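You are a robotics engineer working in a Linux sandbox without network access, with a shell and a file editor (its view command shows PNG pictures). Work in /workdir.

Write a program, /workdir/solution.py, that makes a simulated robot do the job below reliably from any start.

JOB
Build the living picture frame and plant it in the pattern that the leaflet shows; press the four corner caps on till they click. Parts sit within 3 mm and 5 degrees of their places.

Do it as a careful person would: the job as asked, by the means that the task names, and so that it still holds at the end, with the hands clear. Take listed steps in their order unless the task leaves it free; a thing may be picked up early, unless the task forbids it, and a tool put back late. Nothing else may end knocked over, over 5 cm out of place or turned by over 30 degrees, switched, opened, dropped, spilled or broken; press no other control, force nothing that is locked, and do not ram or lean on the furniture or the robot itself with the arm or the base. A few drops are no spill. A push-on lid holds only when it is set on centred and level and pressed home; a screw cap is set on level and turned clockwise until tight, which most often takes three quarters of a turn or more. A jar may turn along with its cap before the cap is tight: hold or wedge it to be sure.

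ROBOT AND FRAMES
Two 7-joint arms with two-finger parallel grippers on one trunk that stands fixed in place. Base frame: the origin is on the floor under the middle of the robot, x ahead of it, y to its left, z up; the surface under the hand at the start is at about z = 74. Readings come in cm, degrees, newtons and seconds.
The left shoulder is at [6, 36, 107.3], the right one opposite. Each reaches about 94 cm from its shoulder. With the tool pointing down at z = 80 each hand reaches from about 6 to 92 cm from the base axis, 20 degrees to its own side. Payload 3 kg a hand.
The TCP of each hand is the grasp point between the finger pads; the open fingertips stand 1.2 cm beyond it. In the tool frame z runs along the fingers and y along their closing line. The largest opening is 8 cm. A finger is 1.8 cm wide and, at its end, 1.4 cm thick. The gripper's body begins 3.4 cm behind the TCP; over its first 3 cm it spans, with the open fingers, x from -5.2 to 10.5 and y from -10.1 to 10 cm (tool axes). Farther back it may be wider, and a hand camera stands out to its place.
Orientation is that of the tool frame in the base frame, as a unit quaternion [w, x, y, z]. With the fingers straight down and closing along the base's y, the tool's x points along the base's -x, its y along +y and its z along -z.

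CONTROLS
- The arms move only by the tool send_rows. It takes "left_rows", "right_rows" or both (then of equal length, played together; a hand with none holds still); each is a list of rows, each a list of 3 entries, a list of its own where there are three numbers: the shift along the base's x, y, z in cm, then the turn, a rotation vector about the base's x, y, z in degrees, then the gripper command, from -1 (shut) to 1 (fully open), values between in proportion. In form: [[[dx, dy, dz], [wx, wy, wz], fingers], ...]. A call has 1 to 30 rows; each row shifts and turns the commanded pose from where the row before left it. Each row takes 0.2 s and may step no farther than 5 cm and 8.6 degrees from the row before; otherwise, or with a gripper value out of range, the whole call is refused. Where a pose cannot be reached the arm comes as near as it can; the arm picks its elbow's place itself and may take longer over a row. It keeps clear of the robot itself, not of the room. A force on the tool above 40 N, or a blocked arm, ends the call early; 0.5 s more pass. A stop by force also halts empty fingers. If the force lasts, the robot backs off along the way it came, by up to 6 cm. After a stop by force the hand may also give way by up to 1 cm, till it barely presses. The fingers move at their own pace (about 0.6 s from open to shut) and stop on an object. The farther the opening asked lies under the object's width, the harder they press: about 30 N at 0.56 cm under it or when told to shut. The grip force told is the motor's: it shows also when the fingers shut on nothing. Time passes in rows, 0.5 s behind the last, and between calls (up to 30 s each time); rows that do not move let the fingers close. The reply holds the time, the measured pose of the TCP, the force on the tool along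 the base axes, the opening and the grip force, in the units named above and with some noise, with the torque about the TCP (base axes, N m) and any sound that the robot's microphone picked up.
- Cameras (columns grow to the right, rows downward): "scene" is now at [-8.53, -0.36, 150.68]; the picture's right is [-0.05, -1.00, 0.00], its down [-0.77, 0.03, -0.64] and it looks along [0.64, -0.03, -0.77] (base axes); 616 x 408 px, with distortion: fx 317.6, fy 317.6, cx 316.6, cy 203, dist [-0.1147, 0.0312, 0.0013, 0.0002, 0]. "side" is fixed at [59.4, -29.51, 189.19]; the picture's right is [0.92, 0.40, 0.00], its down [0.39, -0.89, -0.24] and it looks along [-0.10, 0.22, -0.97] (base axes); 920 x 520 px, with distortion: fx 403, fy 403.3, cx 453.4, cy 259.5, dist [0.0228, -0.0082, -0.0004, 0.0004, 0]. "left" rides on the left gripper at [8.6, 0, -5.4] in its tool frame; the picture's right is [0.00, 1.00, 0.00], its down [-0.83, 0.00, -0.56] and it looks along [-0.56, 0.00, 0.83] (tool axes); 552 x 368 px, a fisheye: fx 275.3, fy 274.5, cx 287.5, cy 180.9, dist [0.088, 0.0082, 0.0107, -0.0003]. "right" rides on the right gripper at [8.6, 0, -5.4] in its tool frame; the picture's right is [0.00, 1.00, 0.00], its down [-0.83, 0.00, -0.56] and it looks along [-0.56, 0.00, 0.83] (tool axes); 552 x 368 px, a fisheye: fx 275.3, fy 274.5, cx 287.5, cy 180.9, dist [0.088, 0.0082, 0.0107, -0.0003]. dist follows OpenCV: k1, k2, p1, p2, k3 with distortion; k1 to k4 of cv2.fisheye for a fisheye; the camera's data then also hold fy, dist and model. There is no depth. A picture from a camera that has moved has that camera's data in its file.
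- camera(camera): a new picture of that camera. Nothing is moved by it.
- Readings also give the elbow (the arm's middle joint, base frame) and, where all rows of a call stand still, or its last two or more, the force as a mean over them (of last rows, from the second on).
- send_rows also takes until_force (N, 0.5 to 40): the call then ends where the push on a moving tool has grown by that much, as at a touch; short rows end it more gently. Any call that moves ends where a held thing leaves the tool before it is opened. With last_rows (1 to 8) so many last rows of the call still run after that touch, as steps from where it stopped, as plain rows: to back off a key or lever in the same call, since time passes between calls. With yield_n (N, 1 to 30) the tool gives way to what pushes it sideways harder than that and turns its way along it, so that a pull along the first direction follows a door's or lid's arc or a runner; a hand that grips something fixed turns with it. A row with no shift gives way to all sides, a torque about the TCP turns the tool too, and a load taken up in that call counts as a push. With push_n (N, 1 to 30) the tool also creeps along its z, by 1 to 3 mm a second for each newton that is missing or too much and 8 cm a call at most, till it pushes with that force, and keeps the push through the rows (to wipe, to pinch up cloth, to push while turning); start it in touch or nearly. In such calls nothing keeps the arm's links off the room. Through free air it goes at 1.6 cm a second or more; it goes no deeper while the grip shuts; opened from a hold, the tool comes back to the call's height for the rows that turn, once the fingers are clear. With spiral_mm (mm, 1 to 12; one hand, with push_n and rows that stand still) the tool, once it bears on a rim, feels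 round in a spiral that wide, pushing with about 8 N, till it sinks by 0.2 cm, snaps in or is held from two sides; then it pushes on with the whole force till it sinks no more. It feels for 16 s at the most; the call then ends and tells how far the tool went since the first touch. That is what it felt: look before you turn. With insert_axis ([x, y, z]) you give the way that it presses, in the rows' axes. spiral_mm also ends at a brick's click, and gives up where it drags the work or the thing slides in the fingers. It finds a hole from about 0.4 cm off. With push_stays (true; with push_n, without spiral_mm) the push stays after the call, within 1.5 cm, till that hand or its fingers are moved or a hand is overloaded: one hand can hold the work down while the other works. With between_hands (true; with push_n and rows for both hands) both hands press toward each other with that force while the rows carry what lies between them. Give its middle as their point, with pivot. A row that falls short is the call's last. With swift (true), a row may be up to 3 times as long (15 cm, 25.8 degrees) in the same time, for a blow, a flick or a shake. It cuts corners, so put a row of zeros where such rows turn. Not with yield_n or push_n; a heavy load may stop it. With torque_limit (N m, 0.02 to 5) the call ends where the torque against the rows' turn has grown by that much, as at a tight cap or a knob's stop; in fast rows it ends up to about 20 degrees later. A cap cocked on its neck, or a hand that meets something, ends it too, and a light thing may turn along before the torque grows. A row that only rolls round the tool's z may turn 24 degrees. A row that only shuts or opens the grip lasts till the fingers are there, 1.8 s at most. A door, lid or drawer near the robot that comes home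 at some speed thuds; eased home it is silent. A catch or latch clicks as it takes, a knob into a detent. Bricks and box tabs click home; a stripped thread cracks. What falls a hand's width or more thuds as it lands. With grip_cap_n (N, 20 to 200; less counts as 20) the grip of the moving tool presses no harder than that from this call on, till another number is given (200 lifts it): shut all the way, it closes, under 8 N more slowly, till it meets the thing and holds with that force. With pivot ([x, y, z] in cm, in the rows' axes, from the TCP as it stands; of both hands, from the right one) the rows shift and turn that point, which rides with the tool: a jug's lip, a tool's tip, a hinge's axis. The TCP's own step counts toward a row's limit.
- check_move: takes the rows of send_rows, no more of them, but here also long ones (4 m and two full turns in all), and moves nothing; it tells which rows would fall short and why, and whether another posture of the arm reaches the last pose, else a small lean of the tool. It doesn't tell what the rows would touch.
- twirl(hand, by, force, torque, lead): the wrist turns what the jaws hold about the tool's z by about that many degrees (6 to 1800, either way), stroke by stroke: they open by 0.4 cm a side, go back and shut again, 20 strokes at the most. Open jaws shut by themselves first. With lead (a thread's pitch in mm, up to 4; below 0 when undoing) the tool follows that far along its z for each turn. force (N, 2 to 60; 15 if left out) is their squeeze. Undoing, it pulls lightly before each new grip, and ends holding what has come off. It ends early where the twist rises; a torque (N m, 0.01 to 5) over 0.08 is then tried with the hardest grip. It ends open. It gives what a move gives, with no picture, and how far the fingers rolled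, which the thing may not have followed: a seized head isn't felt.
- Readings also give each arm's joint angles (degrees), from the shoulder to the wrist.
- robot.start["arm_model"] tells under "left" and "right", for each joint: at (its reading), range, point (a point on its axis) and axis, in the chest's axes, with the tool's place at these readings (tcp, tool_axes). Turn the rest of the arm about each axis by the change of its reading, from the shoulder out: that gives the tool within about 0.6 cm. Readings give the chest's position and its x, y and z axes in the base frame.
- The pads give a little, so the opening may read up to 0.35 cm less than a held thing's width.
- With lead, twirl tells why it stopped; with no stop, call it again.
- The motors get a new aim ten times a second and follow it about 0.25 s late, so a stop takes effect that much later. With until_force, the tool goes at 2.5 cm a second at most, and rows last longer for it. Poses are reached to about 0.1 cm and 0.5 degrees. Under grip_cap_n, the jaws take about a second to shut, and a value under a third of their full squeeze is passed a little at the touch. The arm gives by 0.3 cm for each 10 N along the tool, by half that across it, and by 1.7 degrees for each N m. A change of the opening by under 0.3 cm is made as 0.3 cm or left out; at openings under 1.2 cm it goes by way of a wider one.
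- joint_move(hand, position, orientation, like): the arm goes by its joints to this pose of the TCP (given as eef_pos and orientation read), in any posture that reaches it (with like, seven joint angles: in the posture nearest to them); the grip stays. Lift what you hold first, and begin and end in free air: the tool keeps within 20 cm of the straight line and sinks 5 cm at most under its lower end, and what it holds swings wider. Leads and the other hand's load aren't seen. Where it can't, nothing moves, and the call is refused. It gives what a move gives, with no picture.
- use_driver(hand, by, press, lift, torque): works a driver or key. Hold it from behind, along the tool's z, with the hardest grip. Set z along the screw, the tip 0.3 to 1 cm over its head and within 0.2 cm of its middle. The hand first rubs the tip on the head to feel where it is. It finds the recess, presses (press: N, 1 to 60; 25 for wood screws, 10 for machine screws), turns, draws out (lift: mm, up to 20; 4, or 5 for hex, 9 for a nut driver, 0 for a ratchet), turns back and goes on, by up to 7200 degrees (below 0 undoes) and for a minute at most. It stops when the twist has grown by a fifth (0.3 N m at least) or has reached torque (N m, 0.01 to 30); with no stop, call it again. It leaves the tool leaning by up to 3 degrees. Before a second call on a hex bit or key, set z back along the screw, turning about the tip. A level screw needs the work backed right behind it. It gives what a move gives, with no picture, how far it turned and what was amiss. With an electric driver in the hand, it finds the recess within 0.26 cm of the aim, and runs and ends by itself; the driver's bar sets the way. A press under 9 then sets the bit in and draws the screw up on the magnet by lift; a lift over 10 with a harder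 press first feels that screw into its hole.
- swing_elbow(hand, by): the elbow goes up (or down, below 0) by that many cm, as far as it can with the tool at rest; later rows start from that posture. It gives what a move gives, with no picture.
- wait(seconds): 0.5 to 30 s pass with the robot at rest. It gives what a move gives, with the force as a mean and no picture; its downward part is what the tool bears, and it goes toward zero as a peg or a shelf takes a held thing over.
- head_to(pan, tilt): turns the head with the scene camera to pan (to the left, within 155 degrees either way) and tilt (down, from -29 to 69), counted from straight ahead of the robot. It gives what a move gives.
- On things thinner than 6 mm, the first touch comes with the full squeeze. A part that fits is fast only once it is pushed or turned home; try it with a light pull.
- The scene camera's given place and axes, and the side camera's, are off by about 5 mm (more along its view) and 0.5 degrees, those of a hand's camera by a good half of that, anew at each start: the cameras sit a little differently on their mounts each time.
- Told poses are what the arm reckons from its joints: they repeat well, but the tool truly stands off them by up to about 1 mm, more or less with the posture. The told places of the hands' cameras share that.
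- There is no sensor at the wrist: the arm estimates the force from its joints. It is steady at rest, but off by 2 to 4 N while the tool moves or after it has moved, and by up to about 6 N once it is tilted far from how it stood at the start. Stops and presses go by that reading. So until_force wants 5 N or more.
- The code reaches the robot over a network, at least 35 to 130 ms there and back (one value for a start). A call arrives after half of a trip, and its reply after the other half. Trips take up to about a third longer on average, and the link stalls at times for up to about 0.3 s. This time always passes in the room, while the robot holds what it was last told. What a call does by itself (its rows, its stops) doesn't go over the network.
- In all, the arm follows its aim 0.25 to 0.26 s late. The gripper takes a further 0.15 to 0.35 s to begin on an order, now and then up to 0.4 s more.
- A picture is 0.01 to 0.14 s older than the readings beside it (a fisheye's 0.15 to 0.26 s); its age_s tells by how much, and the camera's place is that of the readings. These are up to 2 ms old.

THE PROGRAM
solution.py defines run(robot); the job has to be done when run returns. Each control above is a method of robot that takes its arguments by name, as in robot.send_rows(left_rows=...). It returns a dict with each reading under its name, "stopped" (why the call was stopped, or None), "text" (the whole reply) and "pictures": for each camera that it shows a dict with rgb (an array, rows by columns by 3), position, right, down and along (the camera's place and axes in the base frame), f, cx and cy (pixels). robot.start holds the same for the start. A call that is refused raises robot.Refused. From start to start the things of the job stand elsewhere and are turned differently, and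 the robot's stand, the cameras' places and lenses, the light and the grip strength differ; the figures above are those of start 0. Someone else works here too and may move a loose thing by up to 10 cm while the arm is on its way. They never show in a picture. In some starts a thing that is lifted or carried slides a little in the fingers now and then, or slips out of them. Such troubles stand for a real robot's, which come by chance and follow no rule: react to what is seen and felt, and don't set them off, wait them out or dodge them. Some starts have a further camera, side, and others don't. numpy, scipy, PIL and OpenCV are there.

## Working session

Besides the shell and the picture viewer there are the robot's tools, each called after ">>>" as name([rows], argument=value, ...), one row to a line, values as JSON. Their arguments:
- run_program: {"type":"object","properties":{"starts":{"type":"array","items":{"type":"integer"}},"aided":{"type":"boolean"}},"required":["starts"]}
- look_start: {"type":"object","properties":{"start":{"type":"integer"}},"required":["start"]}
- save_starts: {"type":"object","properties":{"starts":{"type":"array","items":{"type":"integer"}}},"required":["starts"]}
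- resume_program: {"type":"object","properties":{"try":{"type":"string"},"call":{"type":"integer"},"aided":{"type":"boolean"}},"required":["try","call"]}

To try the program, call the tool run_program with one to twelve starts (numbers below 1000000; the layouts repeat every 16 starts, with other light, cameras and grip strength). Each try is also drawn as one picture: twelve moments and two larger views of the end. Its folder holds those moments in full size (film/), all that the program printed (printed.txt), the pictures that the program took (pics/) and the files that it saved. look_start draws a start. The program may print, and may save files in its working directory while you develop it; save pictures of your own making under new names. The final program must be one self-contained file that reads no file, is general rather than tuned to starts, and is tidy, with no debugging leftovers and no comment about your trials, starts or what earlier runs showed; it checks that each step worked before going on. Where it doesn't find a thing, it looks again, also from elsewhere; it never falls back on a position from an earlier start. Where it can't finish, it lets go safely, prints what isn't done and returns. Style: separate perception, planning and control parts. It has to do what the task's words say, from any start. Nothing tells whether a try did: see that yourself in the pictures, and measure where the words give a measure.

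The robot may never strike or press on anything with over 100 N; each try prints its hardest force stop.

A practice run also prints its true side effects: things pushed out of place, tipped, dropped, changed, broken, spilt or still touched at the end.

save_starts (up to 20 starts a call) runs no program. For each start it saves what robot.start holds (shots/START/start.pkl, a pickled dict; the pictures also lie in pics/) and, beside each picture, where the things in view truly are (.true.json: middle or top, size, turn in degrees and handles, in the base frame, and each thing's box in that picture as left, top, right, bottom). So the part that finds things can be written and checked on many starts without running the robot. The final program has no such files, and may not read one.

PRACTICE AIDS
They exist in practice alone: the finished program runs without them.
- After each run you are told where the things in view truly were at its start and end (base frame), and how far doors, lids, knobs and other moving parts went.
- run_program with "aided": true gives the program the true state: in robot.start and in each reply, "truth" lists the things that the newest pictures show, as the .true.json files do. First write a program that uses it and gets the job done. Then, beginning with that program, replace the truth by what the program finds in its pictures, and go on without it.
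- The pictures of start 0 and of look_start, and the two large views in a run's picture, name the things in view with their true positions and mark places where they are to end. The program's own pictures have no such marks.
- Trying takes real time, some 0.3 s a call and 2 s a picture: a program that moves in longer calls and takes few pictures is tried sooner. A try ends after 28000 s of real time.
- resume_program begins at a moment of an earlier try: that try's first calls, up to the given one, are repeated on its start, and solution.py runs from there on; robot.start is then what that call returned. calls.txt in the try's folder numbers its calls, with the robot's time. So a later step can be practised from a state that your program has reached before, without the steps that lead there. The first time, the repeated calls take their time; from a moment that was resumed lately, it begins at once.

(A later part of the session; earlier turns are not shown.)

```bash
cd /workdir; cat src/75_skills.py src/80_job.py
```

```text
# ======================================================================
# Control: what the two hands can do
# ======================================================================

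NUDGES = np.array([(0, 0, 0), (0, 0, 0), (0.07, 0.07, 0), (-0.07, -0.07, 0)])   # the aims tried for a tight fit
# The last steps down to a slot: their heights, and the share of the arm's error that each takes out.
APPROACH = ((1.5, 1), (1.1, 1), (0.7, 1 / 2), (0.35, 1 / 3))
RETAKES = 3


class Hands:
    """Moves both arms about the scene: to look, to pick parts up and to put them in."""

    def __init__(self, arms, scene):
        self.arms, self.scene, self.bench = arms, scene, scene.bench

    def other(self, arm):
        return self.arms[arm is self.arms[0]]

    def nearest(self, point):
        return min(self.arms, key=lambda arm: np.linalg.norm(arm.reach.shoulder - point))

    def board_for(self, arm):
        return shift(arm.bias) @ self.bench.board

    def follow_board(self, arm, view, unsure):
        """Corrects the board's pose from a close picture; tells whether the board is still about there."""
        board = self.scene.board_in([view], self.board_for(arm), unsure.grown(0.6))
        if board is not None:
            self.scene.move_board(shift(-arm.bias) @ board)
        return board is not None

    def surroundings(self, arm):
        other = self.other(arm)
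        return self.scene.obstacles(arm.load) + self.bench.clutter + other.body.moved(other.pose)

    def route(self, arm, goal):
        return find_route(arm.reach, arm.pose, goal, arm.body, self.surroundings(arm), self.bench.site[0, 3] - 10)

    def travel(self, arm, goal, opening=None):
        if opening is not None:
            arm.opening = opening
        if (path := self.route(arm, goal)) is None:
            raise Mishap(f"there is no free way for the {arm.name} hand")
        if arm.winding > 22:
            arm.raise_elbow()
        arm.follow(path)

    def unwind(self, arm):
        """If an empty arm has wound its shoulder round, takes its hand into free air and straightens the arm there."""
        if arm.winding > 22:
            arm.raise_elbow()
        if arm.winding > 45 and not arm.load:
            free = shift(52, self.bench.site[1, 3] + 24 * arm.reach.side, self.bench.level + 25) @ POINTING_DOWN
            with suppress(Mishap):
                self.travel(arm, free)
            if arm.winding > 45 and arm.pose[2, 3] > self.bench.level + 17:
                arm.unwind(free)

    def park(self, arm):
        home = shift(50, self.bench.site[1, 3] + 42 * arm.reach.side, self.bench.level + 22) @ POINTING_DOWN
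        if distance(arm.pose, home) > 2:
            self.unwind(arm)
            self.travel(arm, home)

    def make_ready(self, arm):
        self.park(self.other(arm))
        self.unwind(arm)

    def look_at(self, arm, target, span, yaw, pitch):
        """A picture of the target from about this distance and direction, as a list that is empty without one."""
        self.make_ready(arm)
        arm.opening = 8.0
        pose = vantage(arm.reach, target, span, yaw, pitch, self.surroundings(arm))
        if pose is None or (path := self.route(arm, pose)) is None:
            return []
        arm.follow(path)
        return [arm.look()]

    def look_around(self, arm, target, span, start=0):
        """Pictures of the target from four sides."""
        side = arm.reach.side
        directions = ((0, 25), (side * 75, 5), (0, -15), (side * -70, 5))
        return [view for yaw, pitch in directions for view in self.look_at(arm, target, span, yaw + start, pitch)]

    def touch_board(self, arm, board):
        """The height of the board's top, felt with the shut fingers."""
        contact = raised(board @ shift(-3.5, 0, 0) @ POINTING_DOWN, FINGERTIP)
        self.travel(arm, raised(contact, 8), 0.0)
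        arm.go(raised(contact, 1.5))
        touched = arm.feel(raised(contact, -1.2), stride=0.2)
        level = arm.pose[2, 3] - FINGERTIP
        arm.go(raised(contact, 8))
        return level if touched and abs(level - board[2, 3]) < 1.0 else None

    def back_off(self, arm, height=HOVER):
        """Takes the hand up, or back along its fingers if they are open and lean far."""
        tilted = not arm.load and angle_between(arm.pose[:3, 2], -Z) > 35
        arm.go(drawn_back(arm.pose, height) if tilted else raised(arm.pose, height), 1.6)

    # ---------------------------------------------------------------- taking a part

    def pick(self, leg, part, wary=True):
        arm, scene = leg.arm, self.scene
        self.travel(arm, drawn_back(leg.tool_at(part)), leg.opening)
        view, expected = arm.look(), part.pose
        if not scene.track(part, view):
            raise Mishap(f"the {part.kind.name} is no longer where it was", part.place, part)
        if wary and scene.stranger_near(part.place, view):
            raise Stranger(f"something new lies by the {part.kind.name}", part.place)
        tool, part.portrait = leg.tool_at(part), (view, part.pose)
        free = hand_boxes(leg.opening).clearance(scene.obstacles(part), tool[None])[0] > 0
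        if not free or distance(expected, part.pose) > 0.5 or part.lean_to(expected) > 12:
            raise Mishap(f"the {part.kind.name} lies otherwise than planned for")
        self.grasp(leg, part)
        self.lift_out(arm)
        self.lift_clear(arm)

    def grasp(self, leg, part):
        arm, tool = leg.arm, leg.tool_at(part)
        arm.go(drawn_back(tool, HOVER - 0.8))
        if arm.feel(drawn_back(tool, 0.6), stride=0.5) or arm.feel(tool) and distance(arm.pose, tool) > 0.25:
            raise Mishap(f"the fingers met something on their way to the {part.kind.name}", part.place)
        arm.take_hold(part, leg.grips)

    def lift_out(self, arm):
        """Lifts the held part a little. If it is stuck in the frame and takes that along, it is put back and let go."""
        part, start = arm.load, arm.pose
        arm.go(raised(start, 1.8), 0.6)
        in_frame = part.kind.is_slat and self.bench.ground(part.place) == self.bench.level
        if in_frame and not self.follow_board(arm, arm.look(), part.boxes):
            arm.feel(start)
            arm.let_go(release_opening(part.kind, arm.width))
            raise Mishap(f"the {part.kind.name} is stuck in the frame", part.place, part)

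    def lift_clear(self, arm):
        high = carrying_pose(arm, arm.pose, self.bench.level)
        if (high - arm.pose)[2, 3] > 0.5:
            arm.go(high, 2.0)

    def check_load(self, arm):
        """Takes a picture and reads from it how the part sits in the fingers."""
        view = arm.look()
        self.scene.track_held(arm.load, view, self.scene.blockers(arm.load), arm.holds_plug_true(view))
        arm.grasp = inverse(arm.load.pose) @ view.tool
        return view

    def hand_over(self, first, second, part):
        giver, taker = first.arm, second.arm
        self.travel(giver, first.goal @ giver.grasp)
        self.check_load(giver)
        self.travel(taker, drawn_back(second.tool_at(part)), second.opening)
        if not self.scene.track(part, taker.look(), hand_boxes(giver.width).moved(giver.pose)):
            raise Mishap(f"the {taker.name} hand cannot see the {part.kind.name} that it is to take")
        self.grasp(second, part)
        giver.let_go(first.opening)
        giver.go(drawn_back(giver.pose), 1.6)
        self.park(giver)

    # ---------------------------------------------------------------- putting a part down

    def hover_over(self, arm, goal):
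        """Brings the load over its goal, and sees on the way how it sits in the fingers; gives the last picture."""
        high = carrying_pose(arm, goal @ arm.grasp, self.bench.level)
        if arm.load.kind.is_slat:
            showing = showing_pose(arm, high, self.scene.things(arm.load))
            self.travel(arm, high if self.route(arm, showing) is None else showing)
            self.check_load(arm)
            lowest = arm.load.kind.solid.moved(goal).corners()[..., 2].min()
            high = raised(goal @ arm.grasp, self.bench.level + CARRY_LEVEL - lowest)
        self.travel(arm, high)
        return self.check_load(arm)

    def set_down(self, arm, goal):
        self.hover_over(arm, goal)
        arm.go(raised(goal @ arm.grasp, 2.5), 2.0)
        self.leave(arm, raised(goal @ arm.grasp, -0.4))

    def leave(self, arm, tool):
        """Lowers the load towards this pose of the tool until it rests on something, and lets go of it."""
        if arm.feel(tool):
            arm.go(raised(arm.pose, 0.3))
        arm.let_go(release_opening(arm.load.kind, arm.width))
        self.back_off(arm)

    def lay_down(self, arm):
        """Leaves the load on a free spot that the hand can get to, or else where it is."""
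        self.park(self.other(arm))
        for goal in lay_down_goals(self.scene, arm):
            if self.route(arm, carrying_pose(arm, goal @ arm.grasp, self.bench.level)) is not None:
                return self.set_down(arm, goal)
        self.leave(arm, raised(grounded(self.bench, arm.load.kind, arm.load.pose) @ arm.grasp, -0.4))

    def line_up(self, arm, slot, goal):
        """Brings the held part just over its way into the slot; turns its goal from the board's frame into the arm's."""
        if not self.follow_board(arm, self.hover_over(arm, self.board_for(arm) @ goal), arm.load.boxes):
            raise Mishap("the board is not where it was", self.bench.board[:3, 3])
        entry = slot.kind.entry + (slot.pose - goal)[2, 3]
        goal = self.board_for(arm) @ goal
        for height, gain in APPROACH:
            aim = raised(goal @ arm.grasp, entry + height)
            if arm.feel(part_way(raised(arm.pose, (aim - arm.pose)[2, 3]), aim, gain), stride=0.5):
                raise Mishap(f"something is in the way of the {slot}", goal[:3, 3])
        return goal

    def put_in(self, arm, slot, goal):
        part, width, slot.tried = arm.load, arm.held_width, True
        seat_it = {LONG_SIDE: self.seat_side, SHORT_SIDE: self.seat_side, CAP: self.seat_cap, PLUG: self.lower_plug,
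                   LONG_DIVIDER: self.seat_divider, SHORT_DIVIDER: self.seat_divider}[slot.kind]
        for nudge in NUDGES:
            aim = self.line_up(arm, slot, shift(nudge - PLAY * slot.outwards) @ goal)
            arm.heard = ""
            if seat_it(arm, slot, aim):
                break
            self.lift_out(arm)
            arm.go(raised(arm.pose, max(slot.kind.entry + 1 - arm.rise_over(aim), 0.3)), 0.6)
            self.lift_clear(arm)
        else:
            raise Mishap(f"the {slot} does not go in", aim[:3, 3])
        if slot.kind is CAP and "snap" in arm.heard:
            self.scene.seat(slot, part)
            slot.home = True
        arm.let_go(release_opening(slot.kind, width + 0.05))
        arm.settle()
        self.back_off(arm)
        if not slot.done:
            view = self.check_seat(arm, slot, part)
            seat = self.board_for(arm) @ make_pose(goal[:3, :3], slot.pose[:3, 3])
            slot.home = slot.kind is PLUG and np.less(landing_error(part, view, seat), LANDING_LIMITS).all()

    def hangs_level(self, arm):
        """Whether a picture shows the held slat level; one that is caught by one end tips in the fingers."""
        seen = Part(arm.load.kind, arm.load.pose)
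        self.scene.track_held(seen, arm.look(), self.scene.blockers(arm.load))
        return abs(seen.pose[2, 0]) * 2 * seen.kind.half[0] < 0.6

    def lower_into(self, arm, goal, height=-0.5, drift=np.zeros(3)):
        """Lowers the held part to this height over its goal; tells whether it came to bear on a rim before."""
        caught = arm.feel(shift(drift + Z * (height - arm.rise_over(goal))) @ arm.pose)
        return caught and 0.3 < arm.rise_over(goal) < arm.load.kind.entry + 0.3 and "snap" not in arm.heard

    def seat_side(self, arm, slot, goal):
        """Threads a side on its pins and slides it down them. Once it is on, it is not pulled back: it might jam."""
        kind, outwards = slot.kind, self.bench.board[:3, :3] @ slot.outwards
        if self.lower_into(arm, goal, kind.entry - 0.3 - 0.04 * kind.half[0]) and self.hangs_level(arm):
            arm.feel_for_way()
        depth = kind.entry - arm.rise_over(goal)
        if depth < 0.25 or depth < 1.2 and not self.hangs_level(arm):
            return False
        arm.send([(*(PLAY + 0.06) * outwards, 0, 0, 0)])
        if self.lower_into(arm, goal, drift=0.08 * outwards) and self.hangs_level(arm):
            arm.feel_for_way()
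        arm.go(raised(arm.pose, 0.15))
        return True

    def seat_divider(self, arm, slot, goal):
        """Lowers a divider between the sides, and lets it feel its way into the groove or the notch down there."""
        if self.lower_into(arm, goal) and arm.rise_over(goal) < (0.7 if slot.kind is LONG_DIVIDER else 1.9):
            arm.feel_for_way()
        seated = arm.rise_over(goal) < 0.25
        if seated:
            arm.go(raised(arm.pose, 0.15))
        return seated

    def seat_cap(self, arm, slot, goal):
        if self.lower_into(arm, goal):
            arm.feel_for_way()
        on_pin = arm.rise_over(goal) < 0.45 or "snap" in arm.heard
        if on_pin:
            arm.bear_down(FIRM)
        return on_pin

    def lower_plug(self, arm, slot, goal):
        """Lowers a plug into the mouth of its cell. One that is not let go level lands off the middle."""
        if slot.retakes < RETAKES and not arm.holds_plug_true(arm.look()):
            slot.retakes += 1
            raise Mishap(f"the {slot} may hang askew and has to be taken anew")
        if arm.feel(raised(arm.pose, -arm.rise_over(goal))):
            arm.go(raised(arm.pose, 0.3))
        return arm.rise_over(goal) < 0.7

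    def check_seat(self, arm, slot, part):
        """Looks whether a part sits in its slot, from other sides too if there is doubt; gives the first picture."""
        views = [arm.look()]
        self.follow_board(arm, views[0], slot.kind.solid.moved(self.bench.board @ slot.pose))
        board = self.board_for(arm)
        for turned in (None, 60, -60):
            if turned:
                views += self.look_at(arm, raised(board @ slot.pose, 2)[:3, 3], 19, turned, 15)
            if self.scene.examine(slot, part, views, board):
                self.scene.seat(slot, part)
                return views[0]
        raise Mishap(f"the {slot} does not sit in its place", part.place, part)

    def press(self, plan):
        """Sets the shut fingertips on a part and presses it down; tells whether they met it."""
        arm, tool, kind = plan.arm, plan.tool, plan.part.kind
        self.make_ready(arm)
        self.travel(arm, raised(tool, 4), 0.0)
        arm.heard = ""
        touched = arm.feel(raised(tool, -plan.depth - 0.8))
        if touched and kind.is_slat and (arm.pose - tool)[2, 3] + plan.depth > 0.3:
            arm.feel_for_way()
        if touched and kind is CAP:
            arm.bear_down(FIRM)
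        arm.go(raised(tool, HOVER), 1.6)
        return touched
# ======================================================================
# The job
# ======================================================================

TRIES_PER_SLOT = 24
# Where each hand looks on its own side of the board: x, y outwards, the yaw outwards and the pitch.
SURVEY = ((-13, 25, 0, 20), (-12, 43, 40, 15), (3, 43, -30, 15), (21, 42, 0, 5), (20, 30, -25, 0), (4, 26, 45, 10))


class Unfinished(Exception):
    """The job cannot be taken any further."""


def find_board(robot):
    """The board's rough pose, from the head's camera; the head turns while it is not in sight."""
    picture = robot.start["pictures"]["scene"]
    for pan, tilt in ((0, 45), (15, 55), (-15, 55), (0, 35), (None, None)):
        if (board := spot_board(View(picture, Eye()))) is not None:
            return board
        if pan is not None:
            robot.head_to(pan=pan, tilt=tilt)
            picture = robot.camera(camera="scene")["pictures"]["scene"]
    raise Unfinished("the base board is not to be seen")


class Job:
    def __init__(self, robot):
        self.arms = [Arm(robot, "left"), Arm(robot, "right")]
        self.bench = Bench(find_board(robot))
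        self.scene = Scene(self.bench)
        self.hands = Hands(self.arms, self.scene)
        self.doubts = []        # places that need a new look

    # ---------------------------------------------------------------- getting to know the place

    def measure_board(self, arm):
        """Finds the board exactly with this hand, by sight and by touch; gives its pose and the pictures."""
        views = []
        for start in (0, 25, -25):
            views += self.hands.look_around(arm, self.bench.board[:3, 3], 25, start)
            if views and (board := calibrate_on_board(self.bench.board, views)) is not None:
                self.bench.site = self.bench.board = board
                if (level := self.hands.touch_board(arm, board)) is not None:
                    board = calibrate_on_board(raised(board, level - board[2, 3]), views, level_known=True)
                    if board is not None:
                        self.bench.site = self.bench.board = board
                        return board, views
        raise Unfinished(f"the {arm.name} hand cannot make out the base board")

    def read_leaflet(self, arm):
        for x, y, z, span, yaw in ((17, -14, 4, 22, 0), (18, -12, 5, 27, 10), (22, 0, 11, 34, 0), (18, 12, 5, 26, 0)):
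            for view in self.hands.look_at(arm, carry(self.bench.site, np.array([x, y, z])), span, yaw, -10):
                if pattern := read_pattern(self.bench.leaflet, view):
                    return pattern
        raise Unfinished("the leaflet's pattern cannot be read")

    def survey_side(self, arm, turned=0):
        side = arm.reach.side
        return [view for x, y, yaw, pitch in SURVEY for view in self.hands.look_at(
            arm, carry(self.bench.site, np.array([x, side * y, 0])), 29, side * (yaw + turned), pitch)]

    def search_side(self, arm, views):
        corners = carry(self.bench.site, np.array([(-25, arm.reach.side * y, 0) for y in (-15, 59)]))[:, :2]
        self.scene.search(views, corners.min(0), corners.max(0) + (58, 0))

    def prepare(self):
        left, right = self.arms
        boards, views = {}, {}
        for arm in self.arms:
            boards[arm], views[arm] = self.measure_board(arm)
            views[arm] += self.survey_side(arm)
        left.bias = (boards[left] - boards[right])[:3, 3]
        self.scene.adopt(self.read_leaflet(right))
        self.bench.mat = measure_mat(self.bench.site, views[left] + views[right])
        for arm in (right, left):
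            self.search_side(arm, views[arm])
        self.search_everywhere(30)
        for part in self.scene.parts:
            if part.kind in (LONG_DIVIDER, SHORT_DIVIDER) and part.tilt < 10:
                self.bench.add_stand(part)

    def search_near(self, place, turned=0):
        """Looks again at the parts round a place, and for missing ones there."""
        target = np.r_[place[:2], self.bench.level]
        arm = self.hands.nearest(target)
        views = self.hands.look_around(arm, target, 26, turned)
        if len(views) > 1:
            if distance(shift(target), self.bench.board) < 16:
                board = self.scene.board_among(views, self.hands.board_for(arm))
                self.scene.move_board(self.bench.board if board is None else shift(-arm.bias) @ board)
            self.scene.search(views, target[:2] - 19, target[:2] + 19)

    def search_everywhere(self, turned):
        """Looks over the whole bench as long as a part is missing."""
        for arm in self.arms if self.scene.missing(PLUG) else self.arms[::-1]:
            if any(map(self.scene.missing, KINDS)):
                views = self.survey_side(arm, turned) + self.hands.look_around(arm, self.bench.board[:3, 3], 28, turned)
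                self.search_side(arm, views)

    # ---------------------------------------------------------------- building

    def transfer(self, plan, wary):
        hands, first, last = self.hands, plan.legs[0], plan.legs[-1]
        first_tool, goal_on_board = first.tool_at(plan.part), inverse(self.bench.board) @ last.goal
        hands.make_ready(first.arm)
        try:
            hands.pick(first, plan.part, wary)
        except Mishap:
            first.arm.reach.setbacks.append(first_tool)
            raise
        if len(plan.legs) > 1:
            hands.hand_over(*plan.legs, plan.part)
        if plan.slot:
            hands.put_in(last.arm, plan.slot, goal_on_board)
        else:
            hands.set_down(last.arm, last.goal)
            self.doubt(plan.part.place, plan.part)

    def press(self, plan):
        plan.slot.fixes += 1
        if self.hands.press(plan) and plan.slot.part:
            plan.slot.home = True
        else:
            self.doubt(plan.part.place, plan.part)

    def doubt(self, place, part=None):
        """Notes a place for a new look, and that a part's pose is no longer known."""
        self.scene.forget(part)
        if place is not None and all(np.linalg.norm((place - other)[:2]) > 5 for other in self.doubts):
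            self.doubts.append(place)

    def free_hand(self, arm):
        """Takes a hand up out of the way, and lays down what it still holds."""
        if not arm.load and arm.opening < min(arm.width + 0.3, 8.0):
            arm.set_opening(min(arm.width + 0.9, 8.0))
        low = self.bench.level + CARRY_LEVEL - arm.body.moved(arm.pose).corners()[..., 2].min()
        if low > 1:
            self.hands.back_off(arm, low)
        if part := arm.load:
            self.hands.lift_clear(arm)
            self.hands.lay_down(arm)
            self.doubt(part.place, part)

    def take_stock(self, turned):
        """Frees the hands and clears up what is in doubt."""
        for arm in sorted(self.arms, key=lambda arm: bool(arm.load)):
            self.free_hand(arm)
        if self.doubts:
            while self.doubts:
                self.search_near(self.doubts.pop(), turned)
            self.search_everywhere(turned)

    def plan_replanting(self):
        """A move that lifts out a plug which may be off the middle of its cell. One that cannot be got at stays."""
        for slot in self.scene.open_slots:
            if slot.kind is PLUG and slot.part:
                slot.fixes += 1
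                if slot.fixes <= FIXES_PER_SLOT and (plan := plan_shift(self.scene, self.arms, slot.part)):
                    return plan
                slot.home = True
        return None

    def advance(self):
        """Works on until what is left to do changes, getting over mishaps on the way."""
        slots, wary = self.scene.open_slots, True
        for attempt in range(TRIES_PER_SLOT):
            turned = (0, 20, -20, 35)[attempt // 2 % 4]
            try:
                if attempt:
                    self.take_stock(turned)
                if self.scene.open_slots == slots:
                    plan = self.plan_replanting() or plan_next(self.scene, self.arms)
                    if isinstance(plan, Transfer):
                        self.transfer(plan, wary)
                    elif plan:
                        self.press(plan)
                    else:
                        self.doubt_parts_for(slots)
            except Mishap as mishap:
                print(f"Mishap: {mishap}.")
                self.doubt(mishap.place, mishap.lost)
                wary = wary and not isinstance(mishap, Stranger)
            else:
                if self.scene.open_slots != slots:
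                    return
        raise Unfinished(f"no way was found to put in the {slots[0]}")

    def doubt_parts_for(self, slots):
        """With no plan for these slots, their parts may lie otherwise than thought."""
        self.doubt(self.bench.board[:3, 3])
        for part in self.scene.loose:
            if any(slot.takes(part) for slot in slots):
                self.doubt(part.place, part)

    def build(self):
        for _ in range(2 * len(self.scene.slots)):
            if self.scene.open_slots:
                self.advance()
        if self.scene.open_slots:
            raise Unfinished("parts keep coming out of their places")

    def withdraw(self):
        for arm, step in itertools.product(self.arms * 2, (self.free_hand, self.hands.park)):
            try:
                step(arm)
            except Mishap as mishap:
                print(f"Mishap: {mishap}.")


def run(robot):
    job = None
    try:
        job = Job(robot)
        job.prepare()
        job.build()
        print("The frame is built and planted.")
    except (Unfinished, Mishap, robot.Refused) as reason:
        undone = [str(slot) for slot in job.scene.slots if not slot.done] if job else []
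        print(f"Stopped, because {reason}. Not in place: {'; '.join(undone) or 'any of the parts'}.")
    if job:
        job.withdraw()
```

```bash
cd /workdir; cat src/50_scene.py src/70_control.py
```

```text
# ======================================================================
# Perception: keeping track of the parts
# ======================================================================

PLACE_LIMITS = (0.3, 5.0)   # how far from its slot a part may sit, in cm and degrees
LANDING_LIMITS = (0.24, 5.0)   # the same for a plug, less the error of measuring it in its cell
PLAY = 0.09   # a side is slid this far outwards on its pins, which leaves room for what goes between the sides


@dataclass(eq=False)
class Slot:
    """A place in the finished picture, in the board's frame, and the part that has been seen to sit there."""
    kind: Kind
    pose: np.ndarray
    plant: str = ""
    part: Part = None
    tried: bool = False
    fixes: int = 0
    retakes: int = 0
    home: bool = False      # a cap has clicked, a plug has landed in the middle of its cell

    @property
    def done(self):
        return self.part is not None and (self.home or self.kind.is_slat)

    def takes(self, part):
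        return part.kind is self.kind and part.plant == self.plant

    @property
    def outwards(self):
        """For a side, the direction away from the board's middle; nothing for other parts."""
        return unit(self.pose[:3, 3] * (1, 1, 0)) * (self.kind in (LONG_SIDE, SHORT_SIDE))

    @property
    def catches(self):
        """The heights over the seat at which the part might have stuck."""
        return (1.2, 2.2) if self.kind is PLUG else (0.0, 0.4, 0.9)

    @property
    def proof(self):
        """The least agreement and the least filling at which pictures are taken to show the part in this place."""
        return (0.72, 0.3) if self.kind.is_slat else (0.6, 0.6) if self.kind is PLUG else (0.5, 0.3)

    def misfit(self, board, pose):
        """How far a pose lies from this place, and by what angle it is turned."""
        offset = inverse(board @ self.pose) @ pose
        angles = np.linalg.norm(rotation_vector(offset @ self.kind.twins), axis=1)
        return np.linalg.norm(offset[:3, 3]), angle_between(offset[:3, 2], Z) if self.kind is CAP else angles.min()

    def holds(self, board, pose):
        """Whether a part at this pose sits here. A plug that is down in its cell has no room to sit otherwise."""
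        return bool(np.less(self.misfit(board, pose), (0.8, 15) if self.kind is PLUG else PLACE_LIMITS).all())

    def __str__(self):
        return f"{self.plant} {self.kind.name} at x {self.pose[0, 3]:.1f}, y {self.pose[1, 3]:.1f} of the board".strip()


def leaflet_steps(pattern):
    """The slots, step by step in the leaflet's order."""
    across = turn(Z, 90)
    return [
        [Slot(LONG_SIDE, shift(side * (PIN_X + PLAY), 0, LONG_SIDE.half[2]) @ across) for side in (1, -1)],
        [Slot(SHORT_SIDE, shift(0, side * (PIN_Y + PLAY), SHORT_SIDE.half[2])) for side in (1, -1)],
        [Slot(CAP, shift(x, y, FRAME_HEIGHT + CAP.half[2])) for x, y in PINS],
        [Slot(LONG_DIVIDER, shift(0, 0, LONG_DIVIDER.half[2] - GROOVE_DEPTH) @ across)],
        [Slot(SHORT_DIVIDER, shift(0, y, SHORT_DIVIDER.half[2])) for y in (0, CELL_PITCH, -CELL_PITCH)],
        [Slot(PLUG, shift(x, y, PLUG.half[2]), plant) for (x, y), plant in zip(CELLS, pattern)],
    ]


class Scene:
    """The bench, the parts that have been found on it and the slots that they have been put into."""

    def __init__(self, bench):
        self.bench = bench
        self.parts, self.pattern, self.steps, self.slots = [], [], [], []

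    def adopt(self, pattern):
        self.pattern, self.steps = pattern, leaflet_steps(pattern)
        self.slots = [slot for step in self.steps for slot in step]

    @property
    def loose(self):
        return [part for part in self.parts if all(slot.part is not part for slot in self.slots)]

    @property
    def open_slots(self):
        """What is left to do in the first step that is not finished."""
        return next((slots for step in self.steps if (slots := [slot for slot in step if not slot.done])), [])

    def missing(self, kind):
        return kind.count - sum(part.kind is kind for part in self.parts)

    @property
    def missing_plants(self):
        return list((Counter(self.pattern) - Counter(part.plant for part in self.parts)).elements())

    def seat(self, slot, part):
        slot.part, part.pose = part, self.bench.board @ slot.pose
        if part not in self.parts:
            self.parts.append(part)

    def move_board(self, board):
        self.bench.board = board
        for slot in self.slots:
            if slot.part:
                self.seat(slot, slot.part)

    def forget(self, part):
        self.parts = [other for other in self.parts if other is not part]
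        for slot in self.slots:
            if slot.part is part:
                slot.part = None

    def blockers(self, without=None):
        """What may hide a part from a camera."""
        pins = BOARD.crown.moved(self.bench.board)
        return boxes_of(part for part in self.parts if part is not without) + self.bench.screen + pins

    def things(self, without=None):
        """All that a camera may see in place of the bare mat."""
        return self.blockers(without) + BOARD.body.moved(self.bench.board) + self.bench.stands

    def obstacles(self, without=None):
        """What the hand must keep clear of. It may brush the leaves of loose plugs, and all to get at a toppled part."""
        brushed = self.parts if without and without.tilt > 30 else self.loose
        return self.bench.solids + Boxes.union(
            (part.kind.body + part.kind.crown.grown(-0.35 * (part in brushed))).moved(part.pose)
            for part in self.parts if part is not without)

    def search(self, views, low, high):
        """Brings the list of parts up to date between two corners."""
        for part in self.loose:
            if (part.place[:2] > low + 3).all() and (part.place[:2] < high - 3).all():
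                self.confirm(part, views)
        self.review_slots(views)
        hull, random = Hull(self.bench, views, low, high), np.random.default_rng(len(views))
        for plant in self.missing_plants if any(slot.done for slot in self.slots) else ():
            if part := find_caught_plug(hull, plant, self.parts, random):
                self.parts.append(part)
        for least, kind in itertools.product((SURE, FOUND), sorted(KINDS, key=lambda kind: -kind.half[0])):
            while self.missing(kind) and (part := find_part(hull, kind, self.parts, least, random)):
                self.parts.append(part)
        self.name_plugs(views)
        for slot, part in itertools.product(self.open_slots, self.loose):
            if not slot.part and slot.takes(part) and slot.holds(self.bench.board, part.pose):
                self.seat(slot, part)

    def confirm(self, part, views):
        """Drops a part that the views should show well but do not bear out."""
        blockers = self.blockers(part)
        near = [view for view in best_views(part.kind, part.pose, views, blockers) if distance(view.pose, part.pose) < 45]
        if len(near) > 1 and sum(Trace(part.kind, part.pose, view, blockers).outline.sum() for view in near) > 30:
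            score, pose = refine(self.bench, part.kind, part.pose, near, blockers)
            if score < SURE and agreement(part.kind, pose, near, blockers) < 0.8:
                self.forget(part)
            elif small_size(inverse(part.pose) @ pose) > 0.3:
                part.pose = pose

    def review_slots(self, views):
        """Looks whether a slat that nothing locks yet is still in its slot, and whether a missing part sits in one."""
        slots, board = self.open_slots, self.bench.board
        unlocked = [slot for slot in self.slots if slot.done and slot.kind.is_slat
                    and any(slot.kind.materials == other.kind.materials for other in slots)]
        for slot in unlocked + [slot for slot in slots if slot.tried and not slot.part]:
            part = slot.part or Part(slot.kind, board @ slot.pose, slot.plant)
            wanted = slot.part or sum(other.takes(part) for other in self.slots) > sum(map(slot.takes, self.parts))
            near = [view for view in views if distance(view.pose, part.pose) < 38 and view.shows(part.place[None])[0]]
            if wanted and len(near) > (2 if slot.part else 0):
                self.forget(part)
                if self.examine(slot, part, near, board):
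                    self.seat(slot, part)

    def name_plugs(self, views):
        if new := [part for part in self.parts if part.kind is PLUG and not part.plant]:
            colours = [leaf_colour(plug, views, self.blockers(plug)) for plug in new]
            for plug, plant in zip(new, name_plants(colours, self.missing_plants)):
                plug.plant = plant
                if not plant:
                    self.forget(plug)

    def track(self, part, view, cover=Boxes()):
        """Corrects a part's pose from a close picture; tells whether the part is still there."""
        kind, blockers = part.kind, (self.blockers(part) + cover).near(part.place, 20)
        flat = levelled(self.bench, kind, part.pose)
        resting = flat is not None and np.allclose(flat[2], part.pose[2], atol=0.06)
        spread = RESTING if resting else (0.6, 0.6, 0.15, *np.full(2, 14 / kind.half[0]), 6)
        fits = [fit_pose(kind, part.pose, [view], spread, (), (4, 3, 2), blockers)]
        fits += [fit_pose(kind, part.pose @ shift(along, 0, 0), [view], spread, (14, 8, 5), (4, 3, 2), blockers)
                 for along in ((0, -0.6, 0.6) if kind.is_slat else (0,))]
        if kind is CAP and len(Trace(kind, part.pose, view, blockers).points) > 25:
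            fits += [fit_pose(kind, guess, [view], RESTING, (8, 5), (4, 3, 2), blockers)
                     for guess in look_alikes(self.bench, kind, fits[-1]) if part.lean_to(guess) > 25]
        scores = [agreement(kind, pose, [view], blockers) - 0.08 * distance(pose, part.pose)
                  - 0.03 * (part.lean_to(pose) > 25) for pose in fits]
        if max(scores) < THERE:
            return False
        part.pose = fits[np.argmax(scores)]
        return True

    def stranger_near(self, point, view):
        """Whether the picture shows something on the mat round this point that no known part accounts for."""
        grid = plane_grid(shift(*point[:2], self.bench.ground(point)), 7.5, 7.5, 0.25)
        pixels = view.project(grid)
        known = view.silhouette(self.things().grown(0.7).near(point, 25))
        strange = view.material("red", "pale", "soil", "brass") * (view.unobstructed & ~known)
        patch = np.uint8(view.frames(pixels) & self.bench.on_mat(grid) & (sample(strange, pixels) > 0.6))
        return bool(cv2.erode(patch, np.ones((5, 5))).any())

    @property
    def assembly(self):
        """The board with the slats that sit on it, as one model."""
        built = [(BOARD, np.eye(4))] + [(slot.kind, slot.pose) for slot in self.slots if slot.part and slot.kind.is_slat]
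        edges = np.concatenate([kind.edges @ pose[:3, :3].T + np.outer((1, 0, 0, 0), pose[:3, 3]) for kind, pose in built])
        body = Boxes.union(kind.body.moved(pose) for kind, pose in built)
        return Kind("frame", ("pale", "red") if len(built) > 1 else ("pale",), 1, edges, body, (), 0.0, crown=BOARD.crown)

    def board_in(self, views, board, unsure=Boxes()):
        """The board's pose as close pictures have it, leaving an unsure region out; None if it is not about there."""
        model = self.assembly
        others = [part for part in self.parts if part in self.loose or not part.kind.is_slat]
        blockers = boxes_of(others).grown(0.25) + unsure
        fits = [fit_pose(model, board, views, (0.06, 0.06, 0.01, 0.02, 0.02, 0.12), (), (4, 3, 2), blockers),
                fit_pose(model, board, views, (0.4, 0.4, 0.01, 0.02, 0.02, 1.5), (), (9, 6, 4, 3, 2), blockers)]
        scores = np.array([agreement(model, pose, views, blockers) for pose in fits])
        return fits[np.argmax(scores + (0.1, 0))] if scores.max() > THERE else None

    def board_among(self, views, board):
        """The board's pose in pictures from several sides, wherever it has got to; or None."""
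        model, level = self.assembly, board[2, 3]
        blockers = boxes_of(part for part in self.loose).grown(0.25)
        guesses = [board] + [raised(pose, level - pose[2, 3]) for pose in map(spot_board, views) if pose is not None]
        fits = [fit_pose(model, guess, views, (2, 2, 0.01, 0.02, 0.02, 6), borders, (6, 4, 3, 2), blockers)
                for guess in guesses for borders in ((), (24, 14, 8))]
        best = max(fits, key=lambda pose: agreement(model, pose, views, blockers) - 0.01 * distance(pose, board))
        return self.board_in(views, best) if filling(model, best, views, blockers) > 0.4 else None

    def track_held(self, part, view, blockers, unturned=False):
        """Corrects the pose of a held part where the picture shows that it has moved between the pads.

        Mostly it stays as it is; else it rocks, or sinks and tips under its weight. A slide takes the most evidence.
        """
        kind, blockers = part.kind, blockers.grown(-0.05).near(part.place, 15)
        pads = view.tool @ shift(0, 0, 0.3) @ turn(Y, np.degrees(np.arctan2(-view.tool[2, 0], -view.tool[2, 2])))
        in_pads, square, give = inverse(pads) @ part.pose, max(0.4, 1 / kind.half[0]), 0.4 if kind is CAP else 1.0
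        roll, snug = max(square, kind.taper), (0.1 * give, 0.03, 0.07 * give)
        guesses = [(np.zeros(6), (*snug, square, max(square, 1), square), 0.1)]
        guesses += [((0, 0, 0, a * roll, b * roll, 0), (*snug, roll, roll, square), 0.065)
                    for a, b in ((0, 0), (1, 0), (-1, 0), (0, 1), (0, -1)) if kind.taper]
        guesses += [((0, 0, sink * give, 0, 0, 0), (0.04, 0.03, 0.3, roll, 4, square), 0.06)
                    for sink in (0.3, 0.7, 1.1, 1.5)]
        guesses += [((slide * give, 0, sink * give, 0, tip, 0), (0.3 * give, 0.03, 0.4, roll, 5, square), 0.0)
                    for slide, tip in ((0.6, 0), (-0.6, 0), (0, 8), (0, -8), (0, 18), (0, -18)) for sink in (0.1, 0.8)]
        fits = []
        for motion, spread, credit in [(np.zeros(6), (*snug, 0.01, 0.01, square), 0.1)] if unturned else guesses:
            borders, edges = ((14, 7), (6, 3, 2)) if motion[2] else ((), (5, 3, 2))
            pose = fit_pose(kind, pads @ small_motion(motion) @ in_pads, [view], spread, borders, edges, blockers, pads)
            moved = inverse(pads) @ pose @ inverse(in_pads)
            doubt = 0.02 * small_size(moved) + np.minimum(0.25 * np.abs([moved[0, 3], min(moved[2, 3], 0)]), 0.1).sum()
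            fits.append((agreement(kind, pose, [view], blockers) + credit - doubt, pose))
        score, pose = max(fits, key=lambda fit: fit[0])
        if score > 0.5:
            part.pose = pose

    def examine(self, slot, part, views, board):
        """Whether the pictures show the part sitting in the slot; its pose is set to their best fit."""
        kind, blockers = slot.kind, self.blockers(part).grown(-0.05) + BOARD.body.grown(-0.05).moved(board)
        seat = board @ slot.pose
        spread = (0.3, 0.3, 0.3, *np.full(3, max(1.5, 8 / kind.half[0])))
        guesses = [(0.0, (0.12, 0.12, 0.03, 0.5, 0.5, 2), 0.12)] + [(rise, spread, 0.0) for rise in slot.catches]
        fits = [fit_pose(kind, raised(seat, rise), views, spread, (), (5, 3, 2), blockers) for rise, spread, _ in guesses]
        scores = [agreement(kind, pose, views, blockers) + guess[2] for pose, guess in zip(fits, guesses)]
        part.pose = fits[np.argmax(scores)]
        plant = name_plants([leaf_colour(Part(PLUG, seat), views, Boxes())], PLANTS)[0] if kind is PLUG else ""
        shown = [measure(kind, part.pose, views, blockers) for measure in (agreement, filling)]
        planted = plant == slot.plant and baldness(kind, seat, views, blockers) < 0.34
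        return np.greater(shown, slot.proof).all() and planted and slot.holds(board, part.pose)
# ======================================================================
# Control: one arm
# ======================================================================

STRIDE, SWIVEL = 3.2, 7.5   # the longest shift and turn of a row in free air
TOUCH, FIRM = 8.0, 25.0     # newtons
PRESS_STEP = 0.22
GENTLE_GRIP, FULL_GRIP = 20, 200
USUAL_POSTURE = [10, -5, 0, 135, 0, 55, 10]


class Mishap(Exception):
    """A step did not go as planned. It names the place that is worth a new look, and a part that got lost."""

    def __init__(self, message, place=None, lost=None):
        super().__init__(message)
        self.place, self.lost = place, lost


class Stranger(Mishap):
    """Something that is not on the list of parts lies where the hand is to go."""


def steps_between(poses):
    return np.c_[np.diff(poses[:, :3, 3], axis=0), rotation_vector(poses[1:] @ inverse(poses[:-1]))]


def pace_out(path, stride):
    """The shifts and turns of rows that follow the path, with a soft start and a soft end."""
    steps = steps_between(path)
    effort = np.maximum(np.linalg.norm(steps[:, :3], axis=1) / stride, np.linalg.norm(steps[:, 3:], axis=1) / SWIVEL)
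    spent = np.r_[0, np.cumsum(effort + 1e-9)]
    for count in itertools.count(1):
        speeds = np.minimum(0.4 * np.minimum(np.arange(count) + 1, np.arange(count, 0, -1)), 1)
        if speeds.sum() >= spent[-1]:
            break
    marks = np.interp(np.r_[0, np.cumsum(speeds)] * spent[-1] / speeds.sum(), spent, np.arange(len(path)))
    index = np.minimum(marks.astype(int), len(steps) - 1)
    rest = small_motion(steps[index] * (marks - index)[:, None])
    return steps_between(make_pose(rest[:, :3, :3] @ path[index, :3, :3], path[index, :3, 3] + rest[:, :3, 3]))


def part_way(start, end, share):
    step = inverse(start) @ end
    return start @ small_motion(share * np.r_[step[:3, 3], rotation_vector(step)])


def between_pads(kind, pose):
    """Where closing fingers leave a part that had this pose in the tool's frame: centred and square to them."""
    poses = pose @ kind.twins
    axes = np.concatenate([poses[:, :3, :3], -poses[:, :3, :3]]).transpose(0, 2, 1).reshape(-1, 3)
    pose = turned_in_place(pose, swing(axes[axes[:, 1].argmax()], Y))
    return shift(0, -pose[1, 3], 0) @ pose


class Arm:
    """An arm with its gripper and its camera, and the part that it holds."""

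    def __init__(self, robot, name):
        self.robot, self.name = robot, name
        self.reach = Reach(np.add(robot.start["arm_model"][name]["point"][1], robot.start["chest position"]))
        self.eye = Eye()
        self.bias = np.zeros(3)          # where this arm reckons the board to be, less where the scene has it
        self.load, self.grasp, self.held_width = None, np.eye(4), 0.0
        self.first_view = None           # of a plug that it has taken level
        self.heard = ""
        self.read(robot.start)
        self.opening = self.width

    @property
    def body(self):
        """The hand and its load, in the tool's frame."""
        load = self.load.kind.solid.moved(inverse(self.grasp)) if self.load else Boxes()
        return hand_boxes(max(self.width, self.opening)) + load

    def rise_over(self, goal):
        """How far the held part stands over this pose."""
        return (self.load.pose - goal)[2, 3]

    def read(self, reply):
        attitude = Rotation.from_quat(np.roll(reply[f"{self.name}_orientation"], -1)).as_matrix()
        self.pose = make_pose(attitude, reply[f"{self.name}_eef_pos"])
        self.width, self.force = reply[f"{self.name}_grip_width"], np.array(reply[f"{self.name}_ft_force"])
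        self.winding = abs(reply[f"{self.name}_joint angles"][2])
        self.stopped = reply.get("stopped") or ""
        self.heard += " ".join(line for line in reply.get("text", "").splitlines() if "heard" in line)
        if part := self.load:
            part.pose = self.pose @ inverse(self.grasp)
            if self.width < self.held_width - 0.5 or "left the tool" in self.stopped:
                self.load = None
                raise Mishap(f"the {part.kind.name} slipped out of the fingers", part.place, part)

    def send(self, steps, **options):
        grip = float(np.clip(self.opening / 4 - 1, -1, 1))
        rows = [[step[:3], step[3:], grip] for step in np.asarray(steps, float).tolist()]
        for first in range(0, len(rows), 30):
            self.read(self.robot.send_rows(**{f"{self.name}_rows": rows[first:first + 30]}, **options))
            if self.stopped:
                break

    def follow(self, path, stride=STRIDE):
        self.send(pace_out(path, stride))
        if not self.stopped and distance(self.pose, path[-1]) > 0.4:
            self.send(pace_out(np.array([self.pose, path[-1]]), stride))
        if self.stopped or distance(self.pose, path[-1]) > 1.0:
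            self.reach.setbacks.append(path[-1])
            raise Mishap(f"the {self.name} arm did not get through: {self.stopped or 'it fell short'}")

    def go(self, goal, stride=STRIDE):
        self.follow(np.array([self.pose, goal]), stride)

    def raise_elbow(self):
        with suppress(self.robot.Refused):
            self.read(self.robot.swing_elbow(hand=self.name, by=20))

    def unwind(self, goal):
        """Goes to the goal by the joints, into the arm's usual posture."""
        orientation = np.roll(Rotation.from_matrix(goal[:3, :3]).as_quat(), 1).tolist()
        with suppress(self.robot.Refused):
            self.read(self.robot.joint_move(hand=self.name, position=goal[:3, 3].tolist(), orientation=orientation,
                                            like=USUAL_POSTURE))

    def feel(self, goal, force=TOUCH, stride=0.3):
        """Moves towards the goal until something pushes back this hard; tells whether something did."""
        self.send(pace_out(np.array([self.pose, goal]), stride), until_force=force)
        return bool(self.stopped)

    def feel_for_way(self):
        """Bears down lightly and feels round in a small spiral until what the hand holds sinks in."""
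        self.send(np.zeros((4, 6)), push_n=10, spiral_mm=2.5, insert_axis=[0, 0, -1])

    def bear_down(self, force):
        """Presses down until something snaps home or this force is reached, and eases off again."""
        steps, self.stopped = 0, ""
        while "snap" not in self.heard and not self.stopped and steps < 12 and self.force[2] < force:
            self.send([(0, 0, -PRESS_STEP, 0, 0, 0)])
            steps += 1
        if steps > 1 and not self.stopped:
            self.send([(0, 0, (steps - 1) * PRESS_STEP, 0, 0, 0)])

    def settle(self):
        for _ in range(4):
            before = self.pose
            self.read(self.robot.wait(seconds=0.6))
            if distance(before, self.pose) < 0.05:
                break

    def look(self):
        self.settle()
        picture = self.robot.camera(camera=self.name)["pictures"][self.name]
        return View(picture, self.eye, self.pose[:3, 3], self.width)

    def set_opening(self, opening, **options):
        self.opening = opening
        self.send(np.zeros((1, 6)), **options)

    def take_hold(self, part, grips):
        """Shuts the fingers on a part and checks its width."""
        self.set_opening(0.0, grip_cap_n=GENTLE_GRIP if part.kind is PLUG else FULL_GRIP)
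        self.settle()
        if not -0.4 - grips.slack < self.width - grips.width < 0.3:
            raise Mishap(f"the fingers did not close on the {part.kind.name}", part.place, part)
        self.load, self.held_width = part, self.width
        held = inverse(self.pose) @ part.pose
        self.grasp = inverse(held if grips.slack else between_pads(part.kind, held))
        self.first_view = self.look() if part.kind is PLUG and part.tilt < 3 else None

    def holds_plug_true(self, view):
        """Whether the hand holds a plug that stood level when it was taken and has not moved in the fingers since."""
        return self.first_view is not None and speck_drift(self.load, self.first_view, view) < 2.2

    def let_go(self, opening):
        self.load = None
        self.set_opening(opening)
```

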